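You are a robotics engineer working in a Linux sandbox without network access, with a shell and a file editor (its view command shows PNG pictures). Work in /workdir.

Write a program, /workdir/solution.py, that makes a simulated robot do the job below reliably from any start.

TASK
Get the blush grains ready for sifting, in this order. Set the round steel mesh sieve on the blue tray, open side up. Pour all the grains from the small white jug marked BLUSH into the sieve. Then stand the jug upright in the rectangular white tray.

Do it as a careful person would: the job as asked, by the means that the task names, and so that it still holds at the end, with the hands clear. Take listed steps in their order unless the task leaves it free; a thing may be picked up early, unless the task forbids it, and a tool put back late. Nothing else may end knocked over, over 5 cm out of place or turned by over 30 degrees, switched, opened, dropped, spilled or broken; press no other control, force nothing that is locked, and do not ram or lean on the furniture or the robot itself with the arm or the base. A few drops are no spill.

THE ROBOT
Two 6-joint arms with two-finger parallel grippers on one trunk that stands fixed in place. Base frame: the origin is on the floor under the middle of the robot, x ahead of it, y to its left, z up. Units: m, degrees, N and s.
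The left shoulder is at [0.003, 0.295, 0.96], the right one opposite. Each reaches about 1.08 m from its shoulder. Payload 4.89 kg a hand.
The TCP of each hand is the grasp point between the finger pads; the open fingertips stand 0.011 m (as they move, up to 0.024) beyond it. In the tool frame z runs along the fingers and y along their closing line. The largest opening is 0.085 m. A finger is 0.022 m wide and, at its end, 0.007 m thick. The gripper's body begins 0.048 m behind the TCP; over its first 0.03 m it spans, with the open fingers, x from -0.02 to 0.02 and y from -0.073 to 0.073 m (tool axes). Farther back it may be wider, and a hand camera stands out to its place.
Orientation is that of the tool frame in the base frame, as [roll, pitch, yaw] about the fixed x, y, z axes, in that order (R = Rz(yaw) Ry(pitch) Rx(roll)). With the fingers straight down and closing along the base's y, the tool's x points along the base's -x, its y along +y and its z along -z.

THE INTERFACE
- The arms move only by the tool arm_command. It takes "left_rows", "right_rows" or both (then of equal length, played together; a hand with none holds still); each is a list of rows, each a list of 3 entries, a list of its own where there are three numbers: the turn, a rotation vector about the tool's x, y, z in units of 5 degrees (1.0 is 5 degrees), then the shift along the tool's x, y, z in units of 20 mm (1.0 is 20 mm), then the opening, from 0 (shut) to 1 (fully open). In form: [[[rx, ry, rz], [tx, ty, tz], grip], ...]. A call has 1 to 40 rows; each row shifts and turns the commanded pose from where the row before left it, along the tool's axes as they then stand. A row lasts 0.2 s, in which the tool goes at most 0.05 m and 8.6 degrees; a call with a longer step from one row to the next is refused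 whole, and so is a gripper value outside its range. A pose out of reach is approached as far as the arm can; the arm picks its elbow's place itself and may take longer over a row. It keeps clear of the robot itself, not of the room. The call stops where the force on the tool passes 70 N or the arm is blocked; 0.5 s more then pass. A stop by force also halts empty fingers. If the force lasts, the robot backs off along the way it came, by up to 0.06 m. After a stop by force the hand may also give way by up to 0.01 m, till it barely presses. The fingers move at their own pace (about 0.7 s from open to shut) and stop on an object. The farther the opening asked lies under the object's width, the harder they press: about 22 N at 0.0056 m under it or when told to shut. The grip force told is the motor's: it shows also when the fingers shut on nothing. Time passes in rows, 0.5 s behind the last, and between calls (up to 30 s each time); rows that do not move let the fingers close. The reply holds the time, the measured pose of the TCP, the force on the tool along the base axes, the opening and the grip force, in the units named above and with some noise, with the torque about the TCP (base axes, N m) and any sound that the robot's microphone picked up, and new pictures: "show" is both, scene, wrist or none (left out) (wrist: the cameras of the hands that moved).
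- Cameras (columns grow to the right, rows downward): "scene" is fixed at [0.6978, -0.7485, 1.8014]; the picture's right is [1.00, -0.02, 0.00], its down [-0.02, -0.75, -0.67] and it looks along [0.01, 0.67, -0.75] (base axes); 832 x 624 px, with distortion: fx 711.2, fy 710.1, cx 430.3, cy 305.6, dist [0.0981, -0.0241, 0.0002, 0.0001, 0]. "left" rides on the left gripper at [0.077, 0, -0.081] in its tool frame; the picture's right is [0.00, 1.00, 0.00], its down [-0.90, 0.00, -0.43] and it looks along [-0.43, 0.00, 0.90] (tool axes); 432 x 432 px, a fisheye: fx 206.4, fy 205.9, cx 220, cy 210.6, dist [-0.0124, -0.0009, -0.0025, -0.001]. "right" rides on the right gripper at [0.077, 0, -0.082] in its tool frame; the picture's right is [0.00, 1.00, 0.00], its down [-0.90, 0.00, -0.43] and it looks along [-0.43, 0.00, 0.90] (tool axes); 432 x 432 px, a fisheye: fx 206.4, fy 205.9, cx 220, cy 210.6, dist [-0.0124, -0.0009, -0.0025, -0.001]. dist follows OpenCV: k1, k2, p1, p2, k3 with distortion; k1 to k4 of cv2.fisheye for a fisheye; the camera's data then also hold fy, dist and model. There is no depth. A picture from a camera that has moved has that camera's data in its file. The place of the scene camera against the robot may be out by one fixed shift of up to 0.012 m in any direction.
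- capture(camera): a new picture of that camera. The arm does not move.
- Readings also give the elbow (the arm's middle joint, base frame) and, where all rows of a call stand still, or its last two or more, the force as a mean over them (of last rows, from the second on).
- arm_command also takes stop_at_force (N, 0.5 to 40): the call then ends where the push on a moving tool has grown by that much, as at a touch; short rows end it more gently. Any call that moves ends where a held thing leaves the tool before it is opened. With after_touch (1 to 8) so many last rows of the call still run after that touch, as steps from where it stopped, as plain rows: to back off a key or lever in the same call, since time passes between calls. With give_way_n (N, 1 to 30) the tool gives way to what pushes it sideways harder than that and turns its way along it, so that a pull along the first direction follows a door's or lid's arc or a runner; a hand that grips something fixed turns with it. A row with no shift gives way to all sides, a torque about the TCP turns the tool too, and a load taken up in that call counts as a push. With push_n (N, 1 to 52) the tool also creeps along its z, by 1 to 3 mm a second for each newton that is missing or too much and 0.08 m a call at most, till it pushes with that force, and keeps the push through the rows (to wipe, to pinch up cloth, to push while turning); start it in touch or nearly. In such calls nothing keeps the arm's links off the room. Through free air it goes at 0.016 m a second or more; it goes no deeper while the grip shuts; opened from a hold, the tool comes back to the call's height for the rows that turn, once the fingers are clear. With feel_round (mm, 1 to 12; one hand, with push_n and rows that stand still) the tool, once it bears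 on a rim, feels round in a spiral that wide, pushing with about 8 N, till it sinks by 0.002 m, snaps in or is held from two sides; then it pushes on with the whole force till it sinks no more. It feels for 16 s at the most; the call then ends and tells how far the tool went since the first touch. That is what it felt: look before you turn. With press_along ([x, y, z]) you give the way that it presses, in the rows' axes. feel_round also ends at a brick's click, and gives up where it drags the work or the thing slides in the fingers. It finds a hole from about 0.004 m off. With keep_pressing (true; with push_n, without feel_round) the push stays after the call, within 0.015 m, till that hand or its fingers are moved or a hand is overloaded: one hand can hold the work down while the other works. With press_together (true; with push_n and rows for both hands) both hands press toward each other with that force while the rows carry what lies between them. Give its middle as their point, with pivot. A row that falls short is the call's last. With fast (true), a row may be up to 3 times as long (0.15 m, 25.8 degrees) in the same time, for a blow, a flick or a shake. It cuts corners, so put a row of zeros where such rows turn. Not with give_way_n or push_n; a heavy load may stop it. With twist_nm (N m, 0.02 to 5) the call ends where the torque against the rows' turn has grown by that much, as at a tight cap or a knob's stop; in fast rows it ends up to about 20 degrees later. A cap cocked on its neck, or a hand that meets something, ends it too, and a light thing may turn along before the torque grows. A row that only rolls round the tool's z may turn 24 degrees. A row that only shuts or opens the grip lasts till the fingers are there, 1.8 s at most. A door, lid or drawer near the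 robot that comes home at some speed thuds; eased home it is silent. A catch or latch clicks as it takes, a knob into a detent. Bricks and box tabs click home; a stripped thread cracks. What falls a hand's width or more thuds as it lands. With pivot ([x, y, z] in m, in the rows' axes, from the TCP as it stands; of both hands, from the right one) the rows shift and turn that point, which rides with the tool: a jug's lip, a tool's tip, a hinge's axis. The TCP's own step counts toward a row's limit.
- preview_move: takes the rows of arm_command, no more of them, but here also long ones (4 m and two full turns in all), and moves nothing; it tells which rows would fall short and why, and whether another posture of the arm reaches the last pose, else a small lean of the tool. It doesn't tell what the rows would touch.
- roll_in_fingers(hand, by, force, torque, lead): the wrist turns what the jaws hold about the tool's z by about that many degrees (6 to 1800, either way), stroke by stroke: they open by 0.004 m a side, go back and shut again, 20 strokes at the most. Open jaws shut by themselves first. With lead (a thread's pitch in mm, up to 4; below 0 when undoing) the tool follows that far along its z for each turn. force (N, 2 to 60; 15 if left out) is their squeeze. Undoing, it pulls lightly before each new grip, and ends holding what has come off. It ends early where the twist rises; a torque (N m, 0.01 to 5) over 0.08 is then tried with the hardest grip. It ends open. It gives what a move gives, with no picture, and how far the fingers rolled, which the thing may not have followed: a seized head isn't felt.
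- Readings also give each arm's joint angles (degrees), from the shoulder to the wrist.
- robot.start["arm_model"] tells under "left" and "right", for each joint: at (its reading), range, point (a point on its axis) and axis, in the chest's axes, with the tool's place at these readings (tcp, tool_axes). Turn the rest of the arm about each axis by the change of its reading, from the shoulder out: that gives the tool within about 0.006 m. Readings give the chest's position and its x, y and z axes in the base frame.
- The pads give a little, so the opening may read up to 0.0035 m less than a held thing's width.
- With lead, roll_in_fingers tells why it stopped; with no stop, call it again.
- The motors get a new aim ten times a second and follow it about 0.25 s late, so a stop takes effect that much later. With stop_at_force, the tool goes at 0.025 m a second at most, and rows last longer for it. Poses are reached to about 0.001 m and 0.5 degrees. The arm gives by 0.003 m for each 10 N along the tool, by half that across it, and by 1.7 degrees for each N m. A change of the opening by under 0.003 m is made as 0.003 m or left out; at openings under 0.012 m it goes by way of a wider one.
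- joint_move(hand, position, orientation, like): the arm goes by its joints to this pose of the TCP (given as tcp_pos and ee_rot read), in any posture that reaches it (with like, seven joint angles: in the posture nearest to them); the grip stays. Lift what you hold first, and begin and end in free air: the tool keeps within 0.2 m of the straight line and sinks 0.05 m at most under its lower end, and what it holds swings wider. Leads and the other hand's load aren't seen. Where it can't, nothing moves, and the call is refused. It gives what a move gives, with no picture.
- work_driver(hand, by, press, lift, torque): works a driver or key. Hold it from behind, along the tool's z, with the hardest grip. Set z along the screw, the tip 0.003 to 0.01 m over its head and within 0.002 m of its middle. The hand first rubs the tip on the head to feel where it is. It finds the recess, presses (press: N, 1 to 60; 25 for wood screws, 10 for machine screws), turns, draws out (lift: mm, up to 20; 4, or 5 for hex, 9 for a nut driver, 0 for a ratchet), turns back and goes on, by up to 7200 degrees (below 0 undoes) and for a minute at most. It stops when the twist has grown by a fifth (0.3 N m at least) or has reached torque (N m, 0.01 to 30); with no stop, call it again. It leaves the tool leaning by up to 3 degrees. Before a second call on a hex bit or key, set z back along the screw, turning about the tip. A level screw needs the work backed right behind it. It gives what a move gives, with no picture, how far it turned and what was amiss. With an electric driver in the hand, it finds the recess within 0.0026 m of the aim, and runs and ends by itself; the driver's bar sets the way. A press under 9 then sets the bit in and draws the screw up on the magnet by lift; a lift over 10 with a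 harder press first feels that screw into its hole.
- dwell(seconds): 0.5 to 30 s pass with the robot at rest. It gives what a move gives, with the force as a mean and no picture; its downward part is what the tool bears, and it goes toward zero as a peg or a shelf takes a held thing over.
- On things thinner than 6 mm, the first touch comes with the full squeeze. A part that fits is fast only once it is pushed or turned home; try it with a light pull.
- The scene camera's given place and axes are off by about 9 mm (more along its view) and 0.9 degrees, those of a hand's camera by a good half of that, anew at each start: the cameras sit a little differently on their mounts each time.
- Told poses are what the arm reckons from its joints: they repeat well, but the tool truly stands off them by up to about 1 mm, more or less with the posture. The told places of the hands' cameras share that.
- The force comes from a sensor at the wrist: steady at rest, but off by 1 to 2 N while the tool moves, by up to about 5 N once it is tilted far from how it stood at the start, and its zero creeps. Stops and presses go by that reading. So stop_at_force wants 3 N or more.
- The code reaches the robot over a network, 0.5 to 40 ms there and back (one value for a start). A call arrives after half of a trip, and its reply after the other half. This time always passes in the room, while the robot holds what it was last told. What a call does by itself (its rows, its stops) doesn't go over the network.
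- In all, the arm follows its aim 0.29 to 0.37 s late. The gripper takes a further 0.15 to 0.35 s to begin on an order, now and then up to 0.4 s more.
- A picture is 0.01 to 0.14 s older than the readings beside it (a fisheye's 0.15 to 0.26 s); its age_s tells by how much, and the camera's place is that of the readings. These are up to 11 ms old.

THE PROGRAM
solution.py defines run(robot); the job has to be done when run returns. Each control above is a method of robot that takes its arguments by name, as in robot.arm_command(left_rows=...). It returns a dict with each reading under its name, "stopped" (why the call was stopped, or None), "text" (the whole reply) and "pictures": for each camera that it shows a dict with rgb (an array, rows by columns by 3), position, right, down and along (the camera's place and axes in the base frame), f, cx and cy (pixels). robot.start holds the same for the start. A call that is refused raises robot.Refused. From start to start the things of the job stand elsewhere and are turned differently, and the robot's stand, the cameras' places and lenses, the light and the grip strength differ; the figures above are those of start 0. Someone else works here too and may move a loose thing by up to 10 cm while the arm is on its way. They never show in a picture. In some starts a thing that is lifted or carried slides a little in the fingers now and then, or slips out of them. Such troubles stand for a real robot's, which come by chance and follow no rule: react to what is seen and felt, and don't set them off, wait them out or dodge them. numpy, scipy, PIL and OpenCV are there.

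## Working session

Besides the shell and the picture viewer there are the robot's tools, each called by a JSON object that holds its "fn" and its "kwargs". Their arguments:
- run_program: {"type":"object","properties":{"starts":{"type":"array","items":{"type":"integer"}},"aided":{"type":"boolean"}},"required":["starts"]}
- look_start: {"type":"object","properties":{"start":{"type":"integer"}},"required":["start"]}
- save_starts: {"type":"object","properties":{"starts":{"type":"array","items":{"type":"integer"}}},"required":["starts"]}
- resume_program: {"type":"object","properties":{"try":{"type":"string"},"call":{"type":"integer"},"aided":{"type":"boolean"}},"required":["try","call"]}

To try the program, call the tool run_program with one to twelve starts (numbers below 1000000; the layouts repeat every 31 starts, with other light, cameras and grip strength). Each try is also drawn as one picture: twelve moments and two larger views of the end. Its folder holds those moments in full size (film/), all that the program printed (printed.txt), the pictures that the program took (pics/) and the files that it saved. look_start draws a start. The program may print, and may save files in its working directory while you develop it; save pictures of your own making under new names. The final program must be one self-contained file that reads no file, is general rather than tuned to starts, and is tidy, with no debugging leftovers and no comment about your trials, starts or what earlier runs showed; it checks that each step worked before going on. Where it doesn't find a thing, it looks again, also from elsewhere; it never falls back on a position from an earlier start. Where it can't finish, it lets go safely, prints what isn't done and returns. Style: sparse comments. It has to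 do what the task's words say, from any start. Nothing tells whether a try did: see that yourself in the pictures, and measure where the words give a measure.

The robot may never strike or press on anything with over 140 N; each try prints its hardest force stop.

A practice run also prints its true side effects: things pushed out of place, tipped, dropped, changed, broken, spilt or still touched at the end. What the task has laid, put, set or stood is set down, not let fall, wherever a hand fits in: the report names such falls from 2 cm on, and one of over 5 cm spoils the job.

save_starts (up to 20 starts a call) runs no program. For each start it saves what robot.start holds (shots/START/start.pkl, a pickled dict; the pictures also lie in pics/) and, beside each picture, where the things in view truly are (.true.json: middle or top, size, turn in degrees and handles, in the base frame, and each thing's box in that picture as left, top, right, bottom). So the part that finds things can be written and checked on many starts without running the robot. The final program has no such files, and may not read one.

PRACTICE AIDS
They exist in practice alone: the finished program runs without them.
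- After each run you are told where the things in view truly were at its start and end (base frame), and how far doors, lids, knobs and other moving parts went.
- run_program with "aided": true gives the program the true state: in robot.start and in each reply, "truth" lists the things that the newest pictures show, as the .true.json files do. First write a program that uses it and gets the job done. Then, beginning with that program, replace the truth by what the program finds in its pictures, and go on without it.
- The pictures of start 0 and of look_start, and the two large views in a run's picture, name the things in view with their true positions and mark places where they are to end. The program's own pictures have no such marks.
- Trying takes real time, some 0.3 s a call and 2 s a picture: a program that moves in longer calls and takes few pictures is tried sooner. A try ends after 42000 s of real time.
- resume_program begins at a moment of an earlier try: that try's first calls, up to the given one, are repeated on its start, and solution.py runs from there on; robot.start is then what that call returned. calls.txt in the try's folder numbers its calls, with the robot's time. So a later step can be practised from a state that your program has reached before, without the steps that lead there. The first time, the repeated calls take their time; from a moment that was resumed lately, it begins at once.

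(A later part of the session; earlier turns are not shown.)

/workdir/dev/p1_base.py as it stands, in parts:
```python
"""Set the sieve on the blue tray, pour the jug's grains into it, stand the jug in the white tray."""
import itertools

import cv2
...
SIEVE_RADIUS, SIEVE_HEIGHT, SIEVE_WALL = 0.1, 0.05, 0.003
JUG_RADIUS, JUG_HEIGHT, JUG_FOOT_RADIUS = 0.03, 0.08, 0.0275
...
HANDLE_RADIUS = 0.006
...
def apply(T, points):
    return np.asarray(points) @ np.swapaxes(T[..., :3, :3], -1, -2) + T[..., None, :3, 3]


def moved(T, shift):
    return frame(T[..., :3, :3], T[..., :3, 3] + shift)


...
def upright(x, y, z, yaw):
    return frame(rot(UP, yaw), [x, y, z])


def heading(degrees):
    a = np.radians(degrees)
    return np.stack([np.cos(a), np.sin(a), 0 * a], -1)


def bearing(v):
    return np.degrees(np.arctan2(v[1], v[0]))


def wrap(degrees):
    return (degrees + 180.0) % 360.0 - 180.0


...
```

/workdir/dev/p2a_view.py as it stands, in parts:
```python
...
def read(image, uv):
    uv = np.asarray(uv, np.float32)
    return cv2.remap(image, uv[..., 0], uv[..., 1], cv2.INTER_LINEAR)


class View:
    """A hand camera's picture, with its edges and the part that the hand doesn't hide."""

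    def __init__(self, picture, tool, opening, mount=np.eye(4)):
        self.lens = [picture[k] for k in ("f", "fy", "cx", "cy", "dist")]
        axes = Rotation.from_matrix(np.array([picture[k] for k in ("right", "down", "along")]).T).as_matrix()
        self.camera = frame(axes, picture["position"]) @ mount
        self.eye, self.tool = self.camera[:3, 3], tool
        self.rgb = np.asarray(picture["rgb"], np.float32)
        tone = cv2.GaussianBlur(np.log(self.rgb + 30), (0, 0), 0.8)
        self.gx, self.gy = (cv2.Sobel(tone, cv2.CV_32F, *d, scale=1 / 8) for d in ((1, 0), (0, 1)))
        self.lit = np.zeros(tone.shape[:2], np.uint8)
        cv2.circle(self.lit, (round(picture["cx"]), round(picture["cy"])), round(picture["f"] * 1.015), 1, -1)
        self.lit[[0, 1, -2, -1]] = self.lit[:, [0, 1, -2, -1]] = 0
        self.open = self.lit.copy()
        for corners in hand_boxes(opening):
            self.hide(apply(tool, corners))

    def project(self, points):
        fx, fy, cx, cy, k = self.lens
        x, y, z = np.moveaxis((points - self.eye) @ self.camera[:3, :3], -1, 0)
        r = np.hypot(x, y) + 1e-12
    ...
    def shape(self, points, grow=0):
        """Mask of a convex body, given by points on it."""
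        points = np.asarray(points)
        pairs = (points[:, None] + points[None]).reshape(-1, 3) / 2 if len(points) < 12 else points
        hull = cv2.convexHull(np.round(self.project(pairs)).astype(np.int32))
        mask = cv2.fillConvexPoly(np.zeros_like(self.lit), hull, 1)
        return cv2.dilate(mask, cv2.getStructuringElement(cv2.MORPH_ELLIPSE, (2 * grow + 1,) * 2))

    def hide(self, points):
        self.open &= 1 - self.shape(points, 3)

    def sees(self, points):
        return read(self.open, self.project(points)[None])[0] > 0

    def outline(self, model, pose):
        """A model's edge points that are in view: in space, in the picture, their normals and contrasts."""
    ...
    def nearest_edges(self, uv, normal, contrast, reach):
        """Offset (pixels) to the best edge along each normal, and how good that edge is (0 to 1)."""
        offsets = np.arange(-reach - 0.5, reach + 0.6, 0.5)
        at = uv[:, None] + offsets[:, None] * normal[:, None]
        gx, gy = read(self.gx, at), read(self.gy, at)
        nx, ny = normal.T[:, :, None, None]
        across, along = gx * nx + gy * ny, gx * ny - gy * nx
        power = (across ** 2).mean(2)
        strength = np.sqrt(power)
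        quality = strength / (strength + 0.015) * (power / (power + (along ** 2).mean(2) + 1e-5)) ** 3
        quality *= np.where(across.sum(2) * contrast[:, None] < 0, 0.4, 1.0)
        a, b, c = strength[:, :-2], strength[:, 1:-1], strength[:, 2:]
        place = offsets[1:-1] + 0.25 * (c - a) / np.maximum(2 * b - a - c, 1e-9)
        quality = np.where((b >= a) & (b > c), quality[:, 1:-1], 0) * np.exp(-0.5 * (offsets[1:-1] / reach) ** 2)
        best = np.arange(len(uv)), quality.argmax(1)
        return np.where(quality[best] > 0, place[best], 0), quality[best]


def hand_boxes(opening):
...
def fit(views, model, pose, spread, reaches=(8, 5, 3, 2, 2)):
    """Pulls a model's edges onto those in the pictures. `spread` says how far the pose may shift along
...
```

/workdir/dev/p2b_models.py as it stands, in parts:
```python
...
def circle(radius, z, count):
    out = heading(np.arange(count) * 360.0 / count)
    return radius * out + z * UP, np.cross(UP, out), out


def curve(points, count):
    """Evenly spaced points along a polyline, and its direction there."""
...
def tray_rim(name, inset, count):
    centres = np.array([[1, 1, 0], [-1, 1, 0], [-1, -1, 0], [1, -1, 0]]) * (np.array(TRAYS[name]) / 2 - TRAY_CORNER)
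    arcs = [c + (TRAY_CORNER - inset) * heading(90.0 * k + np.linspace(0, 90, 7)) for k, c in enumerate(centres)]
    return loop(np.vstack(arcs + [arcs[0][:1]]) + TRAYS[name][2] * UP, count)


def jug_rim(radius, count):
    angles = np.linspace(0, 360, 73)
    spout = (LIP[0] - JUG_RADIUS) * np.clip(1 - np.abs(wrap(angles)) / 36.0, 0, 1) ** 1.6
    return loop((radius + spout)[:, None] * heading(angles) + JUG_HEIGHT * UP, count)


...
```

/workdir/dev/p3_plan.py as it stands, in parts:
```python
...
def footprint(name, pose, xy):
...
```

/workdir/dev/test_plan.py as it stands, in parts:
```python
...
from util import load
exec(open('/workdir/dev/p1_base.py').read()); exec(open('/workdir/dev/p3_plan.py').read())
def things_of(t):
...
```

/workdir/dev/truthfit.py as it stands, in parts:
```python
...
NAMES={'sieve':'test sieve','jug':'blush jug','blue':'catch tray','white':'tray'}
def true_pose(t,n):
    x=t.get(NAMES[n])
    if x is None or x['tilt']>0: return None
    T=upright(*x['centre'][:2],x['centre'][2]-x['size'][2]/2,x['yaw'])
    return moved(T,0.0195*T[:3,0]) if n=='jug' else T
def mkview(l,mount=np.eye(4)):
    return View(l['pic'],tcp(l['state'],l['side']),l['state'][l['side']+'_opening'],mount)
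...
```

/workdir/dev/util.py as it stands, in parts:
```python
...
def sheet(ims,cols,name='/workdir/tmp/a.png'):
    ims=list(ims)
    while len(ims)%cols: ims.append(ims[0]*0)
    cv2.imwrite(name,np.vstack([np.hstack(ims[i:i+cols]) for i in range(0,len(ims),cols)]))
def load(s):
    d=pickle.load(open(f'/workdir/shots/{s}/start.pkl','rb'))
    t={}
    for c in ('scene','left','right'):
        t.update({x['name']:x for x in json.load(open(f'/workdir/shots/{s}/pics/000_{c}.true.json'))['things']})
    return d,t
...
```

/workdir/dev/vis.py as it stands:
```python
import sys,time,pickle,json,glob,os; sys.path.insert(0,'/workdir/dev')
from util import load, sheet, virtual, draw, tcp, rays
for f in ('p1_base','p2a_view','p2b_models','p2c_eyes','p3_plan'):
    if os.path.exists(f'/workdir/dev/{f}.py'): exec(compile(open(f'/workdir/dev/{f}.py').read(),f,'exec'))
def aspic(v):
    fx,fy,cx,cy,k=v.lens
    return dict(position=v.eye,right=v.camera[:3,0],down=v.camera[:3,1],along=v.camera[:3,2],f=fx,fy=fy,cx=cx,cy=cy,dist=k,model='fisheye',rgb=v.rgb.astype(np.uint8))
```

{"fn": "run_program", "kwargs": {"starts": [5,7,12,18,19,20,21,22,23,24,28,29], "aided": true}}

```text
start 5: the program ran to its end; ended at 36 s after 14 calls; force stops 0; side effects: none; picture: runs/010_start5/film.png
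truly, at the start (base frame, m): test sieve middle [0.655, -0.313, 0.905], turned 104.0 degrees; catch tray middle [0.689, 0.007, 0.905], turned 115.0 degrees; blush jug middle [0.627, 0.289, 0.92], turned -86.0 degrees; tray middle [0.965, 0.217, 0.9], turned 180.0 degrees
truly, at the end (base frame, m): test sieve middle [0.655, -0.313, 0.905], turned 104.0 degrees; catch tray middle [0.689, 0.007, 0.905], turned 115.0 degrees; blush jug middle [0.627, 0.289, 0.92], turned -86.0 degrees; tray middle [0.965, 0.217, 0.9], turned 180.0 degrees; beaker middle [0.593, 0.42, 0.925], turned -171.0 degrees; powder scoop middle [1.093, -0.37, 0.897], turned -180.0 degrees; bench brush middle [0.8, -0.55, 0.919], turned -175.0 degrees; weighing dish middle [0.67, 0.61, 0.89], turned -180.0 degrees
truly, parts that move: stirrer plate stir dial turns from 0 (shut) to 180 (open) degrees: 0 at the start, 0 to 0 on the way, 0 at the end; stirrer plate heat dial turns from 270 (shut) to 0 (open) degrees: 270 at the start, 270 to 270 on the way, 270 at the end; lab balance side door slides from 0 (shut) to 108 (open) mm: 0 at the start, 0 to 0 on the way, 0 at the end; lab balance tare button slides from 0 (shut) to 2 (open) mm: -0 at the start, -0 to -0 on the way, -0 at the end

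start 7: the program ran to its end; ended at 36 s after 14 calls; force stops 0; side effects: none; picture: runs/010_start7/film.png
truly, at the start (base frame, m): test sieve middle [0.731, -0.206, 0.905], turned -140.0 degrees; catch tray middle [0.65, 0.118, 0.905], turned -47.0 degrees; blush jug middle [0.662, 0.412, 0.92], turned -107.0 degrees; tray middle [1.071, 0.243, 0.9], turned -3.0 degrees
truly, at the end (base frame, m): test sieve middle [0.731, -0.206, 0.905], turned -140.0 degrees; catch tray middle [0.65, 0.118, 0.905], turned -47.0 degrees; blush jug middle [0.662, 0.412, 0.92], turned -107.0 degrees; tray middle [1.071, 0.243, 0.9], turned -3.0 degrees; powder scoop middle [1.043, -0.27, 0.897], turned 180.0 degrees; bench brush middle [0.749, -0.45, 0.919], turned -175.0 degrees; beaker middle [0.64, 0.554, 0.925], turned -172.0 degrees; safety goggles middle [1.04, -0.48, 0.917], turned -100.0 degrees; weighing dish middle [0.62, 0.71, 0.89], turned 180.0 degrees
truly, parts that move: stirrer plate stir dial turns from 0 (shut) to 180 (open) degrees: 0 at the start, 0 to 0 on the way, 0 at the end; stirrer plate heat dial turns from 270 (shut) to 0 (open) degrees: 270 at the start, 270 to 270 on the way, 270 at the end

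start 12: the program ran to its end; ended at 35 s after 14 calls; force stops 0; side effects: none; picture: runs/010_start12/film.png
truly, at the start (base frame, m): test sieve middle [0.672, -0.391, 0.905], turned -10.0 degrees; catch tray middle [0.75, -0.082, 0.905], turned -152.0 degrees; blush jug middle [0.714, 0.301, 0.92], turned 90.0 degrees; tray middle [1.006, 0.065, 0.9], turned 97.0 degrees
truly, at the end (base frame, m): test sieve middle [0.672, -0.391, 0.905], turned -10.0 degrees; catch tray middle [0.75, -0.082, 0.905], turned -152.0 degrees; blush jug middle [0.714, 0.301, 0.92], turned 90.0 degrees; tray middle [1.006, 0.065, 0.9], turned 97.0 degrees; beaker middle [0.564, 0.42, 0.925], turned -172.0 degrees; powder scoop middle [1.043, -0.37, 0.897], turned 180.0 degrees; weighing dish middle [0.62, 0.61, 0.89], turned 180.0 degrees; bench brush middle [0.749, -0.55, 0.919], turned -175.0 degrees
truly, parts that move: stirrer plate stir dial turns from 0 (shut) to 180 (open) degrees: 0 at the start, 0 to 0 on the way, 0 at the end; stirrer plate heat dial turns from 270 (shut) to 0 (open) degrees: 270 at the start, 270 to 270 on the way, 270 at the end; lab balance side door slides from 0 (shut) to 108 (open) mm: 0 at the start, 0 to 0 on the way, 0 at the end; lab balance tare button slides from 0 (shut) to 2 (open) mm: -0 at the start, -0 to -0 on the way, -0 at the end

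start 18: the program ran to its end; ended at 35 s after 14 calls; force stops 0; side effects: none; picture: runs/010_start18/film.png
truly, at the start (base frame, m): test sieve middle [0.643, -0.178, 0.905], turned -59.0 degrees; catch tray middle [0.648, 0.098, 0.905], turned 87.0 degrees; blush jug middle [0.646, 0.424, 0.92], turned 168.0 degrees; tray middle [0.998, 0.083, 0.9], turned -133.0 degrees
truly, at the end (base frame, m): test sieve middle [0.643, -0.178, 0.905], turned -59.0 degrees; catch tray middle [0.648, 0.098, 0.905], turned 87.0 degrees; blush jug middle [0.646, 0.424, 0.92], turned 168.0 degrees; tray middle [0.998, 0.083, 0.9], turned -133.0 degrees; powder scoop middle [1.043, -0.27, 0.897], turned 180.0 degrees; beaker middle [0.554, 0.52, 0.925], turned -172.0 degrees; bench brush middle [0.749, -0.45, 0.919], turned -175.0 degrees; safety goggles middle [1.04, -0.48, 0.917], turned -100.0 degrees; weighing dish middle [0.62, 0.71, 0.89], turned 180.0 degrees
truly, parts that move: stirrer plate stir dial turns from 0 (shut) to 180 (open) degrees: 0 at the start, 0 to 0 on the way, 0 at the end; stirrer plate heat dial turns from 270 (shut) to 0 (open) degrees: 270 at the start, 270 to 270 on the way, 270 at the end

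start 19: the program ran to its end; ended at 35 s after 14 calls; force stops 0; side effects: none; picture: runs/010_start19/film.png
truly, at the start (base frame, m): test sieve middle [0.592, -0.123, 0.905], turned 83.0 degrees; catch tray middle [0.836, -0.052, 0.905], turned 5.0 degrees; blush jug middle [0.679, 0.278, 0.92], turned -121.0 degrees; tray middle [0.954, 0.295, 0.9], turned -81.0 degrees
truly, at the end (base frame, m): test sieve middle [0.592, -0.123, 0.905], turned 83.0 degrees; catch tray middle [0.836, -0.052, 0.905], turned 5.0 degrees; blush jug middle [0.679, 0.278, 0.92], turned -121.0 degrees; tray middle [0.954, 0.295, 0.9], turned -81.0 degrees; powder scoop middle [1.043, -0.27, 0.897], turned 180.0 degrees; beaker middle [0.559, 0.52, 0.925], turned -172.0 degrees; bench brush middle [0.749, -0.45, 0.919], turned -175.0 degrees; safety goggles middle [1.04, -0.48, 0.917], turned -100.0 degrees; weighing dish middle [0.62, 0.71, 0.89], turned 180.0 degrees
truly, parts that move: stirrer plate stir dial turns from 0 (shut) to 180 (open) degrees: 0 at the start, 0 to 0 on the way, 0 at the end; stirrer plate heat dial turns from 270 (shut) to 0 (open) degrees: 270 at the start, 270 to 270 on the way, 270 at the end

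start 20: the program ran to its end; ended at 35 s after 14 calls; force stops 0; side effects: none; picture: runs/010_start20/film.png
truly, at the start (base frame, m): test sieve middle [0.801, -0.274, 0.905], turned -75.0 degrees; catch tray middle [0.736, -0.025, 0.905], turned 92.0 degrees; blush jug middle [0.623, 0.241, 0.92], turned 51.0 degrees; tray middle [0.944, 0.219, 0.9], turned 14.0 degrees
truly, at the end (base frame, m): test sieve middle [0.801, -0.274, 0.905], turned -75.0 degrees; catch tray middle [0.736, -0.025, 0.905], turned 92.0 degrees; blush jug middle [0.623, 0.241, 0.92], turned 51.0 degrees; tray middle [0.944, 0.219, 0.9], turned 14.0 degrees; powder scoop middle [1.043, -0.32, 0.897], turned 180.0 degrees; bench brush middle [0.749, -0.5, 0.919], turned -175.0 degrees; weighing dish middle [0.62, 0.66, 0.89], turned 180.0 degrees; safety goggles middle [1.04, -0.53, 0.917], turned -100.0 degrees
truly, parts that move: stirrer plate stir dial turns from 0 (shut) to 180 (open) degrees: 0 at the start, 0 to 0 on the way, 0 at the end; stirrer plate heat dial turns from 270 (shut) to 0 (open) degrees: 270 at the start, 270 to 270 on the way, 270 at the end; lab balance side door slides from 0 (shut) to 108 (open) mm: 0 at the start, 0 to 0 on the way, 0 at the end

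start 21: the program ran to its end; ended at 35 s after 14 calls; force stops 0; side effects: none; picture: runs/010_start21/film.png
truly, at the start (base frame, m): test sieve middle [0.694, -0.274, 0.905], turned 166.0 degrees; catch tray middle [0.816, 0.068, 0.905], turned 86.0 degrees; blush jug middle [0.582, 0.188, 0.92], turned 48.0 degrees; tray middle [1.042, 0.279, 0.9], turned -175.0 degrees; bench brush middle [0.749, -0.45, 0.919], turned -175.0 degrees
truly, at the end (base frame, m): test sieve middle [0.694, -0.274, 0.905], turned 166.0 degrees; catch tray middle [0.816, 0.068, 0.905], turned 86.0 degrees; blush jug middle [0.582, 0.188, 0.92], turned 48.0 degrees; tray middle [1.042, 0.279, 0.9], turned -175.0 degrees; powder scoop middle [1.043, -0.27, 0.897], turned 180.0 degrees; bench brush middle [0.749, -0.45, 0.919], turned -175.0 degrees; beaker middle [0.64, 0.451, 0.925], turned -172.0 degrees; safety goggles middle [1.04, -0.48, 0.917], turned -100.0 degrees; weighing dish middle [0.62, 0.71, 0.89], turned 180.0 degrees
truly, parts that move: stirrer plate stir dial turns from 0 (shut) to 180 (open) degrees: 0 at the start, 0 to 0 on the way, 0 at the end; stirrer plate heat dial turns from 270 (shut) to 0 (open) degrees: 270 at the start, 270 to 270 on the way, 270 at the end

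start 22: the program ran to its end; ended at 35 s after 14 calls; force stops 0; side effects: none; picture: runs/010_start22/film.png
truly, at the start (base frame, m): test sieve middle [0.681, -0.24, 0.905], turned 80.0 degrees; catch tray middle [0.698, 0.034, 0.905], turned 19.0 degrees; blush jug middle [0.625, 0.328, 0.92], turned 169.0 degrees; tray middle [0.995, 0.22, 0.9], turned 15.0 degrees
truly, at the end (base frame, m): test sieve middle [0.681, -0.24, 0.905], turned 80.0 degrees; catch tray middle [0.698, 0.034, 0.905], turned 19.0 degrees; blush jug middle [0.625, 0.328, 0.92], turned 169.0 degrees; tray middle [0.995, 0.22, 0.9], turned 15.0 degrees; powder scoop middle [1.043, -0.27, 0.897], turned 180.0 degrees; beaker middle [0.541, 0.52, 0.925], turned -172.0 degrees; bench brush middle [0.749, -0.45, 0.919], turned -175.0 degrees; safety goggles middle [1.04, -0.48, 0.917], turned -100.0 degrees; weighing dish middle [0.62, 0.71, 0.89], turned 180.0 degrees
truly, parts that move: stirrer plate stir dial turns from 0 (shut) to 180 (open) degrees: 0 at the start, 0 to 0 on the way, 0 at the end; stirrer plate heat dial turns from 270 (shut) to 0 (open) degrees: 270 at the start, 270 to 270 on the way, 270 at the end

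start 23: the program ran to its end; ended at 35 s after 14 calls; force stops 0; side effects: none; picture: runs/010_start23/film.png
truly, at the start (base frame, m): test sieve middle [0.816, -0.363, 0.905], turned 7.0 degrees; catch tray middle [0.637, -0.084, 0.905], turned 83.0 degrees; blush jug middle [0.657, 0.281, 0.92], turned 171.0 degrees; tray middle [0.972, 0.051, 0.9], turned -126.0 degrees
truly, at the end (base frame, m): test sieve middle [0.816, -0.363, 0.905], turned 7.0 degrees; catch tray middle [0.637, -0.084, 0.905], turned 83.0 degrees; blush jug middle [0.657, 0.281, 0.92], turned 171.0 degrees; tray middle [0.972, 0.051, 0.9], turned -126.0 degrees; beaker middle [0.578, 0.42, 0.925], turned -172.0 degrees; powder scoop middle [1.043, -0.37, 0.897], turned 180.0 degrees; bench brush middle [0.749, -0.55, 0.919], turned -175.0 degrees
truly, parts that move: stirrer plate stir dial turns from 0 (shut) to 180 (open) degrees: 0 at the start, 0 to 0 on the way, 0 at the end; stirrer plate heat dial turns from 270 (shut) to 0 (open) degrees: 270 at the start, 270 to 270 on the way, 270 at the end; lab balance side door slides from 0 (shut) to 108 (open) mm: 0 at the start, 0 to 0 on the way, 0 at the end; lab balance tare button slides from 0 (shut) to 2 (open) mm: -0 at the start, -0 to -0 on the way, -0 at the end

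start 24: the program ran to its end; ended at 35 s after 14 calls; force stops 0; side effects: none; picture: runs/010_start24/film.png
truly, at the start (base frame, m): test sieve middle [0.6, -0.308, 0.905], turned -175.0 degrees; catch tray middle [0.619, -0.013, 0.905], turned 31.0 degrees; blush jug middle [0.591, 0.264, 0.92], turned 75.0 degrees; tray middle [0.994, 0.148, 0.9], turned -177.0 degrees
truly, at the end (base frame, m): test sieve middle [0.6, -0.308, 0.905], turned -175.0 degrees; catch tray middle [0.619, -0.013, 0.905], turned 31.0 degrees; blush jug middle [0.591, 0.264, 0.92], turned 75.0 degrees; tray middle [0.994, 0.148, 0.9], turned -177.0 degrees; powder scoop middle [1.043, -0.32, 0.897], turned -180.0 degrees; bench brush middle [0.75, -0.5, 0.919], turned -175.0 degrees; beaker middle [0.64, 0.418, 0.925], turned -171.0 degrees; weighing dish middle [0.62, 0.66, 0.89], turned -180.0 degrees; safety goggles middle [1.04, -0.53, 0.917], turned -100.0 degrees
truly, parts that move: stirrer plate stir dial turns from 0 (shut) to 180 (open) degrees: 0 at the start, 0 to 0 on the way, 0 at the end; stirrer plate heat dial turns from 270 (shut) to 0 (open) degrees: 270 at the start, 270 to 270 on the way, 270 at the end; lab balance side door slides from 0 (shut) to 108 (open) mm: 0 at the start, 0 to 0 on the way, 0 at the end

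start 28: the program ran to its end; ended at 35 s after 14 calls; force stops 0; side effects: none; picture: runs/010_start28/film.png
truly, at the start (base frame, m): test sieve middle [0.824, -0.283, 0.905], turned 7.0 degrees; catch tray middle [0.775, -0.013, 0.905], turned 106.0 degrees; blush jug middle [0.644, 0.235, 0.92], turned 132.0 degrees; tray middle [1.002, -0.027, 0.9], turned 105.0 degrees; beaker middle [0.64, 0.402, 0.925], turned -171.0 degrees
truly, at the end (base frame, m): test sieve middle [0.824, -0.283, 0.905], turned 7.0 degrees; catch tray middle [0.775, -0.013, 0.905], turned 106.0 degrees; blush jug middle [0.644, 0.235, 0.92], turned 132.0 degrees; tray middle [1.002, -0.027, 0.9], turned 105.0 degrees; powder scoop middle [1.043, -0.32, 0.897], turned -180.0 degrees; bench brush middle [0.75, -0.5, 0.919], turned -175.0 degrees; beaker middle [0.64, 0.402, 0.925], turned -171.0 degrees; weighing dish middle [0.62, 0.66, 0.89], turned -180.0 degrees; safety goggles middle [1.04, -0.53, 0.917], turned -100.0 degrees
truly, parts that move: stirrer plate stir dial turns from 0 (shut) to 180 (open) degrees: 0 at the start, 0 to 0 on the way, 0 at the end; stirrer plate heat dial turns from 270 (shut) to 0 (open) degrees: 270 at the start, 270 to 270 on the way, 270 at the end; lab balance side door slides from 0 (shut) to 108 (open) mm: 0 at the start, 0 to 0 on the way, 0 at the end

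start 29: the program ran to its end; ended at 35 s after 14 calls; force stops 0; side effects: none; picture: runs/010_start29/film.png
truly, at the start (base frame, m): test sieve middle [0.643, -0.195, 0.905], turned -18.0 degrees; catch tray middle [0.925, -0.019, 0.905], turned 148.0 degrees; blush jug middle [0.597, 0.266, 0.92], turned 82.0 degrees; tray middle [0.965, 0.253, 0.9], turned -92.0 degrees
truly, at the end (base frame, m): test sieve middle [0.643, -0.195, 0.905], turned -18.0 degrees; catch tray middle [0.925, -0.019, 0.905], turned 148.0 degrees; blush jug middle [0.597, 0.266, 0.92], turned 82.0 degrees; tray middle [0.965, 0.253, 0.9], turned -92.0 degrees; powder scoop middle [1.043, -0.32, 0.897], turned 180.0 degrees; beaker middle [0.64, 0.534, 0.925], turned -172.0 degrees; bench brush middle [0.749, -0.5, 0.919], turned -175.0 degrees; weighing dish middle [0.62, 0.66, 0.89], turned 180.0 degrees; safety goggles middle [1.04, -0.53, 0.917], turned -100.0 degrees
truly, parts that move: stirrer plate stir dial turns from 0 (shut) to 180 (open) degrees: 0 at the start, 0 to 0 on the way, 0 at the end; stirrer plate heat dial turns from 270 (shut) to 0 (open) degrees: 270 at the start, 270 to 270 on the way, 270 at the end; lab balance side door slides from 0 (shut) to 108 (open) mm: 0 at the start, 0 to 0 on the way, 0 at the end
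```

```bash
cd /workdir && python3 - <<'E'
p=open('dev/p2a_view.py').read()
p=p.replace('''        for corners in hand_boxes(opening):
            self.hide(apply(tool, corners))
''','''        for corners in hand_boxes(opening):
            self.open &= 1 - self.shape(apply(tool, corners), 3)
        turns = heading(np.arange(12) * 15.0)
        self.field = np.array([cv2.dilate(edge_quality(self.gx, self.gy, c, s)[0] * self.open, disc(2))
                               for c, s, _ in turns.astype(np.float32)])
''')
p=p.replace('''        return cv2.dilate(mask, cv2.getStructuringElement(cv2.MORPH_ELLIPSE, (2 * grow + 1,) * 2))

    def hide(self, points):
        self.open &= 1 - self.shape(points, 3)
''','''        return cv2.dilate(mask, disc(grow))

    def behind(self, bodies):
        """The same view without what these bodies hide."""
        view = copy.copy(self)
        for points in bodies:
            view.open = view.open & (1 - self.shape(points, 3))
        return view
''')
p=p.replace('''        gx, gy = read(self.gx, at), read(self.gy, at)
        nx, ny = normal.T[:, :, None, None]
        across, along = gx * nx + gy * ny, gx * ny - gy * nx
        power = (across ** 2).mean(2)
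        strength = np.sqrt(power)
        quality = strength / (strength + 0.015) * (power / (power + (along ** 2).mean(2) + 1e-5)) ** 3
        quality *= np.where(across.sum(2) * contrast[:, None] < 0, 0.4, 1.0)
''','''        quality, strength, rise = edge_quality(read(self.gx, at), read(self.gy, at), *normal.T[:, :, None, None])
        quality *= np.where(rise * contrast[:, None] < 0, 0.4, 1.0)
''')
p=p.replace('''class View:''','''def disc(radius):
    return cv2.getStructuringElement(cv2.MORPH_ELLIPSE, (2 * radius + 1,) * 2)


def edge_quality(gx, gy, nx, ny):
    """How clear an edge with this normal is (0 to 1), its strength, and the rise in brightness across it."""
    across, along = gx * nx + gy * ny, gx * ny - gy * nx
    power = (across ** 2).mean(2)
    strength = np.sqrt(power)
    quality = strength / (strength + 0.015) * (power / (power + (along ** 2).mean(2) + 1e-5)) ** 3
    return quality, strength, across.sum(2)


class View:''')
p+='''

TILE = 0.1
TILE_SPOTS = np.array([[x, y, 0] for x, y in itertools.product((np.arange(13) - 6) * TILE / 13, repeat=2)])


def scan(views, model, shapes, centres):
    """Coarse search: tries each shape (a pose at x = y = 0) all over each tile. The tiles' best poses, best first."""
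    found = []
    for centre in centres:
        spot = centre + shapes[0][:3, 3]
        seen = [view.sees(spot + 2 * TILE_SPOTS).mean() / np.linalg.norm(spot - view.eye) ** 2 for view in views]
        scores = np.zeros((len(shapes), len(TILE_SPOTS)))
        for score, shape in zip(scores, shapes):
            count = 0
            for view in (views[k] for k in np.argsort(seen)[::-1][:2] if seen[k] > 0):
                points, _, normal, _ = (a[::3] for a in view.outline(model, moved(shape, centre)))
                uv = np.round(view.project(points + TILE_SPOTS[:, None])).astype(int)
                u, v = (np.clip(uv[..., k], 0, view.field.shape[2 - k] - 1) for k in (0, 1))
                score += view.field[np.round(bearing(normal.T) / 15).astype(int) % 12, v, u].sum(1)
                count += len(points)
            score /= count + 15
        k, at = np.unravel_index(scores.argmax(), scores.shape)
        found.append((scores.max(), moved(shapes[k], centre + TILE_SPOTS[at])))
    return [pose for _, pose in sorted(found, key=lambda f: -f[0])]
'''
open('dev/p2a_view.py','w').write(p)
p=open('dev/p1_base.py').read().replace('import itertools\n','import copy\nimport itertools\n'); open('dev/p1_base.py','w').write(p)
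E
cat > dev/surv.py <<'E'
__name__='x'
exec(open('/workdir/dev/truthfit.py').read())
Mf=pickle.load(open('/workdir/tmp/mountsf.pkl','rb'))
def surveys():
    for r in sorted(glob.glob('/workdir/runs/009*/log.pkl')+glob.glob('/workdir/runs/010*/log.pkl')):
        s=int(r.split('start')[1].split('/')[0]); log=pickle.load(open(r,'rb'))
        yield s,[mkview(l,Mf[s,l['side']]) for l in log],log[-1]['truth']
def err(n,f,p):
    a=wrap(bearing(f[:3,0])-bearing(p[:3,0]))
    a=0 if n=='sieve' else a if n=='jug' else wrap(2*a)/2
    return np.linalg.norm(f[:2,3]-p[:2,3])*1000,a
E
cat > /tmp/z.py <<'E'
exec(open('/workdir/dev/surv.py').read())
C=[np.array([x,y,0]) for x in np.arange(.5,1.11,.1) for y in np.arange(-.55,.56,.1)]
SH={'sieve':[0],'jug':range(0,360,20),'blue':range(0,180,6),'white':range(0,180,6)}
for s,V,t in surveys():
    out=[]
    for n in NAMES:
        t0=time.time(); c=scan(V,MODELS[n],[upright(0,0,.88,a) for a in SH[n]],C); t1=time.time()
        r=[fit([v for v in V if np.linalg.norm(v.eye-p[:3,3])<.55],MODELS[n],p,[.02,.02,1e-4,1e-3,1e-3,15]) for p in c[:10]]
        p=true_pose(t,n); e=[err(n,f,p) for f,q in r]; good=[i for i in range(10) if e[i][0]<8 and abs(e[i][1])<8]
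        bad=max([r[i][1] for i in range(10) if i not in good],default=0)
        out.append(f"{n} "+(f"#{good[0]} q{r[good[0]][1]:.2f} e{e[good[0]][0]:.1f}/{e[good[0]][1]:.1f}" if good else 'MISS')+f" bad{bad:.2f} {t1-t0:.1f}+{time.time()-t1:.1f}s")
    print(s,' | '.join(out),flush=True)
E
time python3 /tmp/z.py
```

```text
2 sieve #0 q0.48 e2.0/0.0 bad0.22 0.1+0.1s | jug #0 q0.47 e4.3/2.7 bad0.19 1.9+0.1s | blue #0 q0.54 e2.5/-0.3 bad0.37 2.4+0.1s | white #0 q0.67 e2.1/-0.3 bad0.23 2.4+0.1s
6 sieve #0 q0.59 e0.4/0.0 bad0.24 0.1+0.1s | jug #0 q0.56 e3.4/-0.1 bad0.23 1.9+0.1s | blue #0 q0.64 e1.7/-0.2 bad0.42 2.3+0.1s | white #0 q0.61 e1.5/0.0 bad0.26 2.4+0.1s
12 sieve #0 q0.62 e3.1/0.0 bad0.21 0.1+0.1s | jug #0 q0.46 e4.1/-1.4 bad0.23 1.9+0.1s | blue #0 q0.61 e1.2/0.4 bad0.38 2.4+0.1s | white #0 q0.55 e2.2/-0.3 bad0.32 2.6+0.1s
18 sieve #0 q0.52 e2.6/0.0 bad0.21 0.1+0.2s | jug #0 q0.48 e4.4/0.8 bad0.19 1.9+0.1s | blue #0 q0.64 e2.5/0.0 bad0.37 2.4+0.1s | white #0 q0.53 e1.3/0.1 bad0.35 2.8+0.2s
19 sieve #0 q0.57 e1.3/0.0 bad0.22 0.1+0.1s | jug #0 q0.53 e3.7/0.8 bad0.17 2.3+0.1s | blue #0 q0.58 e1.6/0.4 bad0.33 3.1+0.1s | white #1 q0.63 e2.5/1.4 bad0.28 3.2+0.2s
20 sieve #0 q0.57 e0.5/0.0 bad0.22 0.1+0.2s | jug #0 q0.53 e1.5/0.1 bad0.19 2.6+0.2s | blue #0 q0.66 e0.8/0.3 bad0.45 3.2+0.2s | white #0 q0.68 e0.8/0.5 bad0.29 3.2+0.2s
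21 sieve #0 q0.53 e1.9/0.0 bad0.23 0.1+0.1s | jug #0 q0.49 e1.5/0.5 bad0.19 2.7+0.2s | blue #0 q0.64 e0.3/0.3 bad0.36 3.4+0.1s | white #0 q0.72 e1.4/-0.1 bad0.30 3.4+0.1s
22 sieve #0 q0.60 e1.1/0.0 bad0.21 0.1+0.2s | jug #0 q0.65 e2.4/-0.3 bad0.20 2.6+0.1s | blue #0 q0.75 e0.4/-0.3 bad0.33 3.4+0.2s | white #1 q0.71 e0.7/-0.5 bad0.28 3.3+0.2s
23 sieve #0 q0.51 e2.3/0.0 bad0.20 0.1+0.2s | jug #0 q0.59 e1.7/0.4 bad0.20 2.5+0.2s | blue #0 q0.60 e1.3/-0.1 bad0.38 3.0+0.2s | white #0 q0.54 e0.8/0.6 bad0.29 3.0+0.2s
24 sieve #0 q0.70 e1.5/0.0 bad0.23 0.1+0.1s | jug #0 q0.45 e1.3/0.4 bad0.25 2.4+0.2s | blue #0 q0.72 e0.3/0.2 bad0.39 3.0+0.2s | white #0 q0.73 e0.7/-0.0 bad0.30 3.1+0.2s
28 sieve #0 q0.62 e0.3/0.0 bad0.25 0.1+0.2s | jug #0 q0.48 e2.8/0.4 bad0.23 2.3+0.1s | blue #0 q0.65 e1.3/-0.2 bad0.32 2.6+0.2s | white #0 q0.56 e3.0/-0.4 bad0.29 2.7+0.2s
29 sieve #0 q0.62 e0.9/0.0 bad0.23 0.1+0.1s | jug #0 q0.49 e2.0/-0.7 bad0.19 2.0+0.1s | blue #0 q0.67 e1.0/-0.8 bad0.39 2.5+0.1s | white #0 q0.71 e1.9/0.2 bad0.39 2.6+0.1s
5 sieve #0 q0.63 e1.0/0.0 bad0.31 0.1+0.1s | jug #0 q0.62 e2.8/1.0 bad0.21 2.1+0.2s | blue #0 q0.71 e0.3/0.2 bad0.39 2.6+0.1s | white #0 q0.63 e1.6/-0.3 bad0.35 2.7+0.1s
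7 sieve #0 q0.56 e0.8/0.0 bad0.20 0.1+0.2s | jug #0 q0.53 e0.9/1.0 bad0.20 2.1+0.1s | blue #0 q0.67 e0.2/0.1 bad0.42 2.5+0.1s | white #0 q0.67 e0.7/0.3 bad0.47 2.6+0.1s
real	2m10.622s
user	2m9.751s
sys	0m0.384s
```

```bash
cd /workdir && cat > /tmp/z.py <<'E'
exec(open('/workdir/dev/surv.py').read())
xs,ys=np.arange(.38,1.25,.003),np.arange(-.7,.8,.003)
G=np.stack([*np.meshgrid(xs,ys,indexing='ij'),np.full((len(xs),len(ys)),.88)],-1)
ims=[]
for s,V,t in surveys():
    if s not in (2,5,29,22): continue
    E=[];C=[]
    for v in V:
        uv=v.project(G); ok=read(cv2.erode(v.open,disc(3)),uv)>0
        ok&=np.linalg.norm(G-v.eye,axis=-1)<.6
        tone=np.log(v.rgb+30).mean(2)
        d=np.abs(cv2.GaussianBlur(tone,(0,0),1.0)-cv2.GaussianBlur(tone,(0,0),2.2))
        e=cv2.GaussianBlur(d,(0,0),2.0)
        E.append(np.where(ok,read(e,uv),np.nan)); C.append(np.where(ok[...,None],read(v.rgb,uv),np.nan))
    E=np.array(E)
    import warnings; warnings.simplefilter('ignore')
    f=lambda a: cv2.applyColorMap(np.clip(np.nan_to_num(a,nan=1)/0.02*255,0,255).astype(np.uint8),cv2.COLORMAP_JET)
    ims+=[np.nan_to_num(np.nanmedian(C,0))[:,:,::-1].astype(np.uint8),f(np.nanmin(E,0)),f(np.nanmedian(E,0)),f(E[1])]
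sheet(ims,4)
E
time python3 /tmp/z.py
```

```text
real	0m10.362s
user	0m10.229s
sys	0m0.364s
```

View /workdir/tmp/a.png

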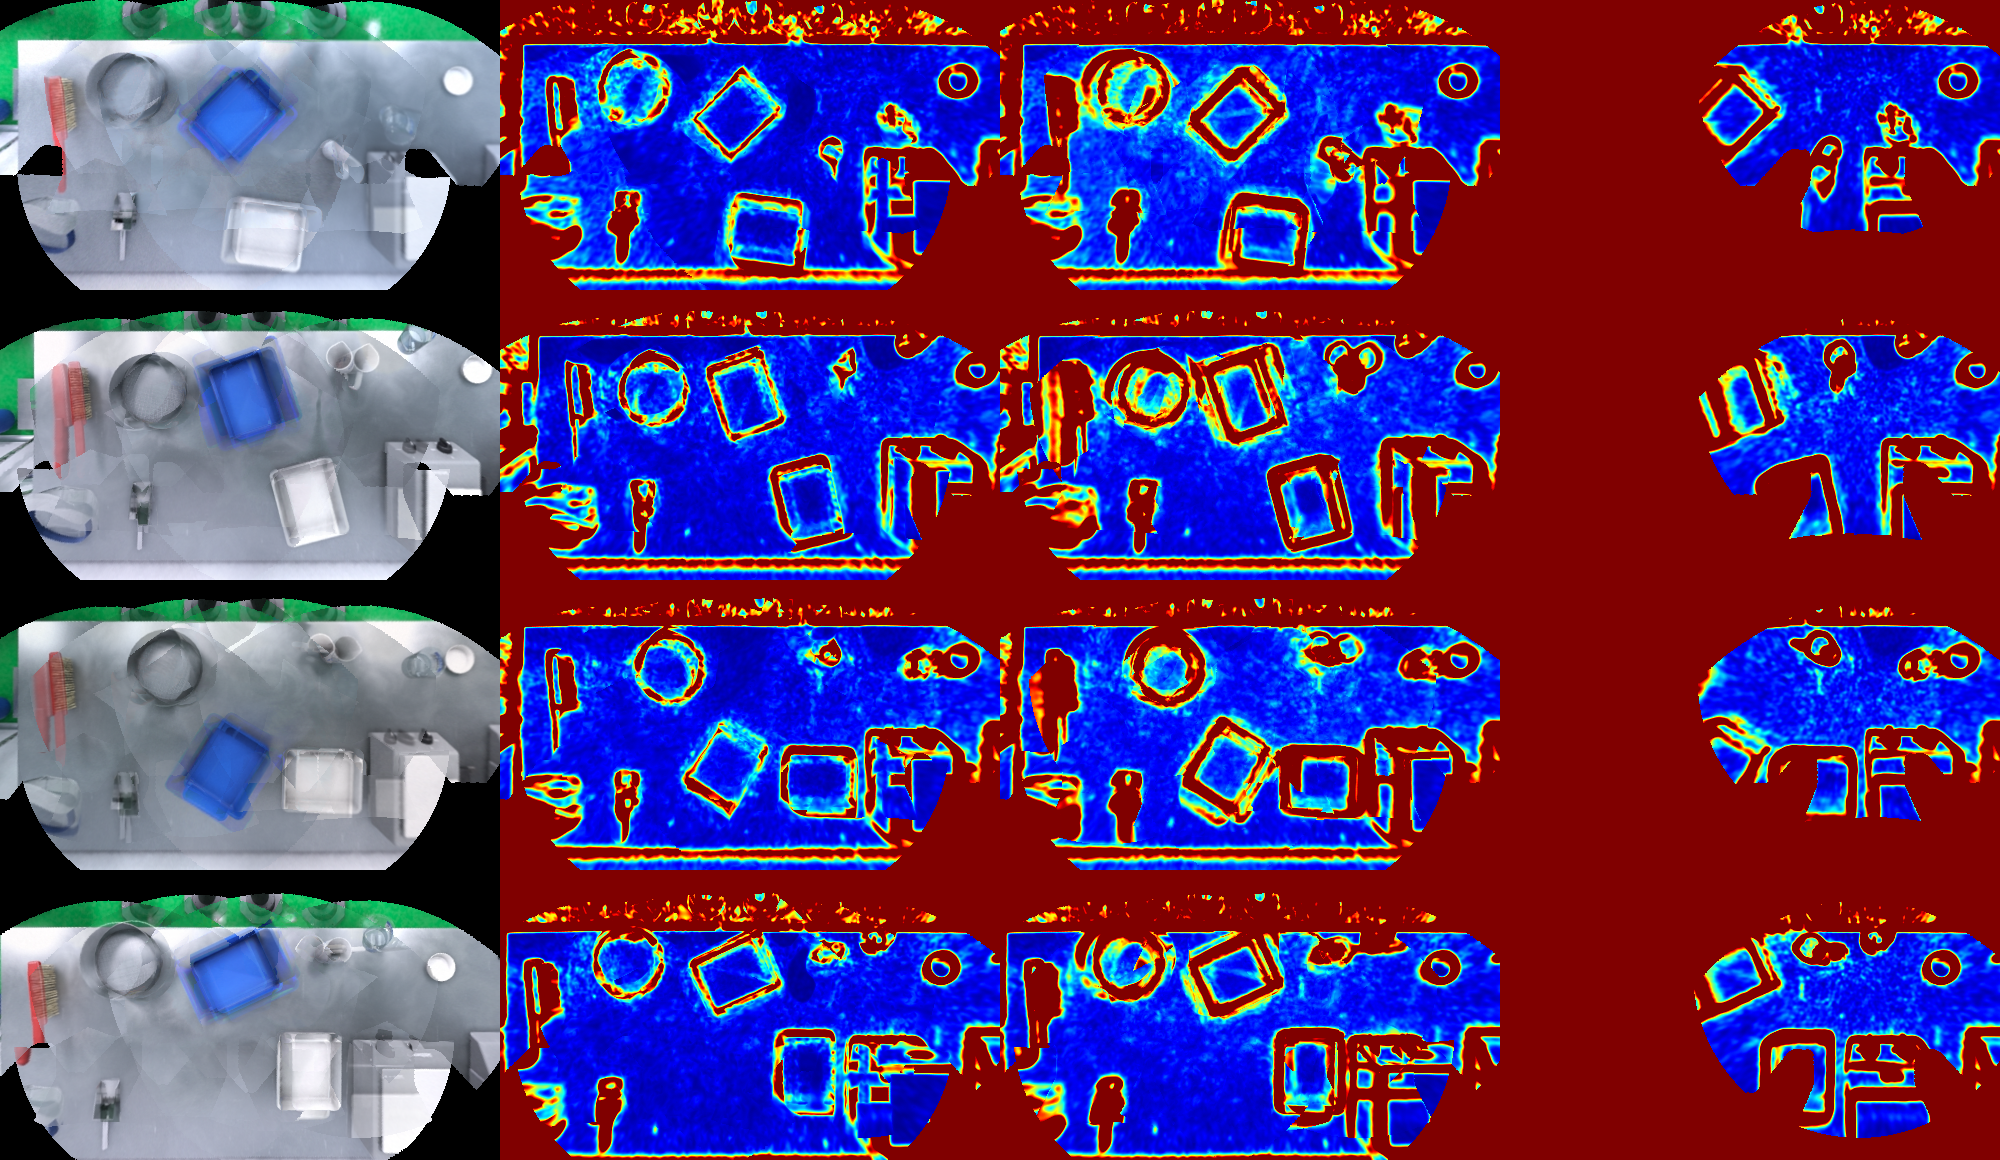

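```bash
cd /workdir && cat > dev/p2c_map.py <<'E'


def hull(name, pose):
    """Points whose convex hull holds the thing."""
    if name == "sieve":
        top = circle(SIEVE_RADIUS, SIEVE_HEIGHT, 32)[0]
    elif name == "jug":
        top = np.vstack([jug_rim(JUG_RADIUS, 24)[0], [[-0.076, y, 0.072] for y in (-HANDLE_RADIUS, HANDLE_RADIUS)]])
    else:
        top = tray_rim(name, 0.0, 48)[0]
    return apply(pose, np.vstack([top, top * [1, 1, 0]]))


class BenchMap:
    """Where the bench has been seen to be bare: smooth, and joined to the bench round the things of the job."""
    CELL, CORNER, SIZE = 0.003, np.array([0.3, -0.75]), (320, 530)

    def __init__(self, views, things, bench):
        xy = self.CORNER + self.CELL * np.moveaxis(np.indices(self.SIZE), 0, -1)
        points = np.dstack([xy, np.full(self.SIZE, bench)])
        hulls = [hull(name, pose) for name, pose in things.items()]
        rough = np.full(self.SIZE, np.inf)
        for view in views:
            tone = np.log(view.rgb + 30).mean(2)
            detail = np.abs(cv2.GaussianBlur(tone, (0, 0), 1.0) - cv2.GaussianBlur(tone, (0, 0), 2.2))
            uv = view.project(points)
            seen = read(cv2.erode(view.behind(hulls).open, disc(2)), uv) > 0
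            seen &= np.linalg.norm(points - view.eye, axis=-1) < 0.6
            detail = read(cv2.GaussianBlur(detail, (0, 0), 2.0), uv)
            if seen.any():
                usual = max(np.percentile(detail[seen], 30), 0.003)
                rough[seen] = np.minimum(rough, detail / usual)[seen]
        beside = np.min([footprint(name, pose, xy) for name, pose in things.items()], 0)
        smooth = (rough < 2.6) | (beside < 0.018) | (np.isinf(rough) & (beside < 0.06))
        parts = ndimage.label(cv2.morphologyEx(smooth.astype(np.uint8), cv2.MORPH_OPEN, disc(4)))[0]
        bare = np.isin(parts, parts[(beside < 0) & (parts > 0)])
        parts = ndimage.label(~bare)[0]
        bare |= (np.bincount(parts.ravel()) * self.CELL ** 2 < 0.025 ** 2)[parts]
        first = int(np.median(bare.argmax(0)[bare.any(0)]))
        self.front = self.CORNER[0] + self.CELL * first
        bare[:first + 3] = True
        self.distance = (ndimage.distance_transform_edt(bare) - ndimage.distance_transform_edt(~bare)) * self.CELL

    def clutter(self, xy):
        """Distance from the nearest place where something unknown may stand."""
        cell = np.clip(np.round((xy - self.CORNER) / self.CELL).astype(int), 0, np.array(self.SIZE) - 1)
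        return self.distance[cell[..., 0], cell[..., 1]]
E
sed -i "s/'p2c_eyes','p3_plan'/'p2c_map','p3_plan','p2d_eyes'/" dev/vis.py
cat > /tmp/z.py <<'E'
exec(open('/workdir/dev/surv.py').read())
ims=[]; maps={}
for s,V,t in surveys():
    th={n:true_pose(t,n) for n in NAMES}; t0=time.time()
    m=BenchMap(V,th,.88); maps[s]=(m.distance,m.front,t)
    im=np.where(m.distance[...,None]>0,230,90).astype(np.uint8).repeat(3,2)
    px=lambda P:np.round((P[:,:2]-m.CORNER)/m.CELL)[:,::-1].astype(np.int32)
    for n,p in th.items(): cv2.polylines(im,[cv2.convexHull(px(hull(n,p)))],True,(255,0,0))
    msg=''
    for n,x in t.items():
        if n in NAMES.values() or 'size' not in x: continue
        P=circle(x['size'][0]/2,0,24)[0] if n in('beaker','weighing dish') else curve(np.array([[1,1,0],[-1,1,0],[-1,-1,0],[1,-1,0],[1,1,0]])*x['size']/2,60)[0]
        P=apply(upright(*x['centre'],x['yaw']),P); cv2.polylines(im,[px(P)],True,(0,0,255))
        if n in('beaker','stirrer plate'): d=m.clutter(P[:,:2]); msg+=f' {n} {d.max():.3f} {d.min():.3f}'
    cv2.putText(im,str(s),(5,20),0,.6,(0,0,0)); ims.append(im); print(s,round(m.front,3),msg,round(time.time()-t0,1))
sheet(ims,4); pickle.dump(maps,open('tmp/maps.pkl','wb'))
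E
time python3 /tmp/z.py
```

```text
2 0.513  beaker 0.009 -0.030 stirrer plate 0.003 -0.175 0.1
6 0.561  beaker 0.006 -0.035 stirrer plate 0.019 -0.141 0.1
12 0.519  beaker 0.012 -0.024 stirrer plate 0.078 -0.040 0.1
18 0.516  beaker 0.006 -0.027 stirrer plate 0.034 -0.122 0.1
19 0.516  beaker 0.003 -0.026 stirrer plate 0.037 -0.116 0.1
20 0.519  beaker 0.006 -0.040 stirrer plate 0.003 -0.178 0.1
21 0.519  beaker 0.011 -0.038 stirrer plate -0.006 -0.186 0.1
22 0.519  beaker 0.024 -0.021 stirrer plate 0.003 -0.174 0.1
23 0.519  beaker 0.006 -0.030 stirrer plate 0.063 -0.045 0.1
24 0.519  beaker 0.006 -0.036 stirrer plate 0.059 -0.039 0.1
28 0.519  beaker 0.006 -0.032 stirrer plate 0.045 -0.051 0.1
29 0.519  beaker 0.008 -0.046 stirrer plate -0.006 -0.178 0.1
5 0.567  beaker 0.018 -0.017 stirrer plate 0.067 -0.043 0.1
7 0.519  beaker -0.007 -0.047 stirrer plate 0.021 -0.123 0.1
real	0m11.581s
user	0m11.187s
sys	0m0.550s
```

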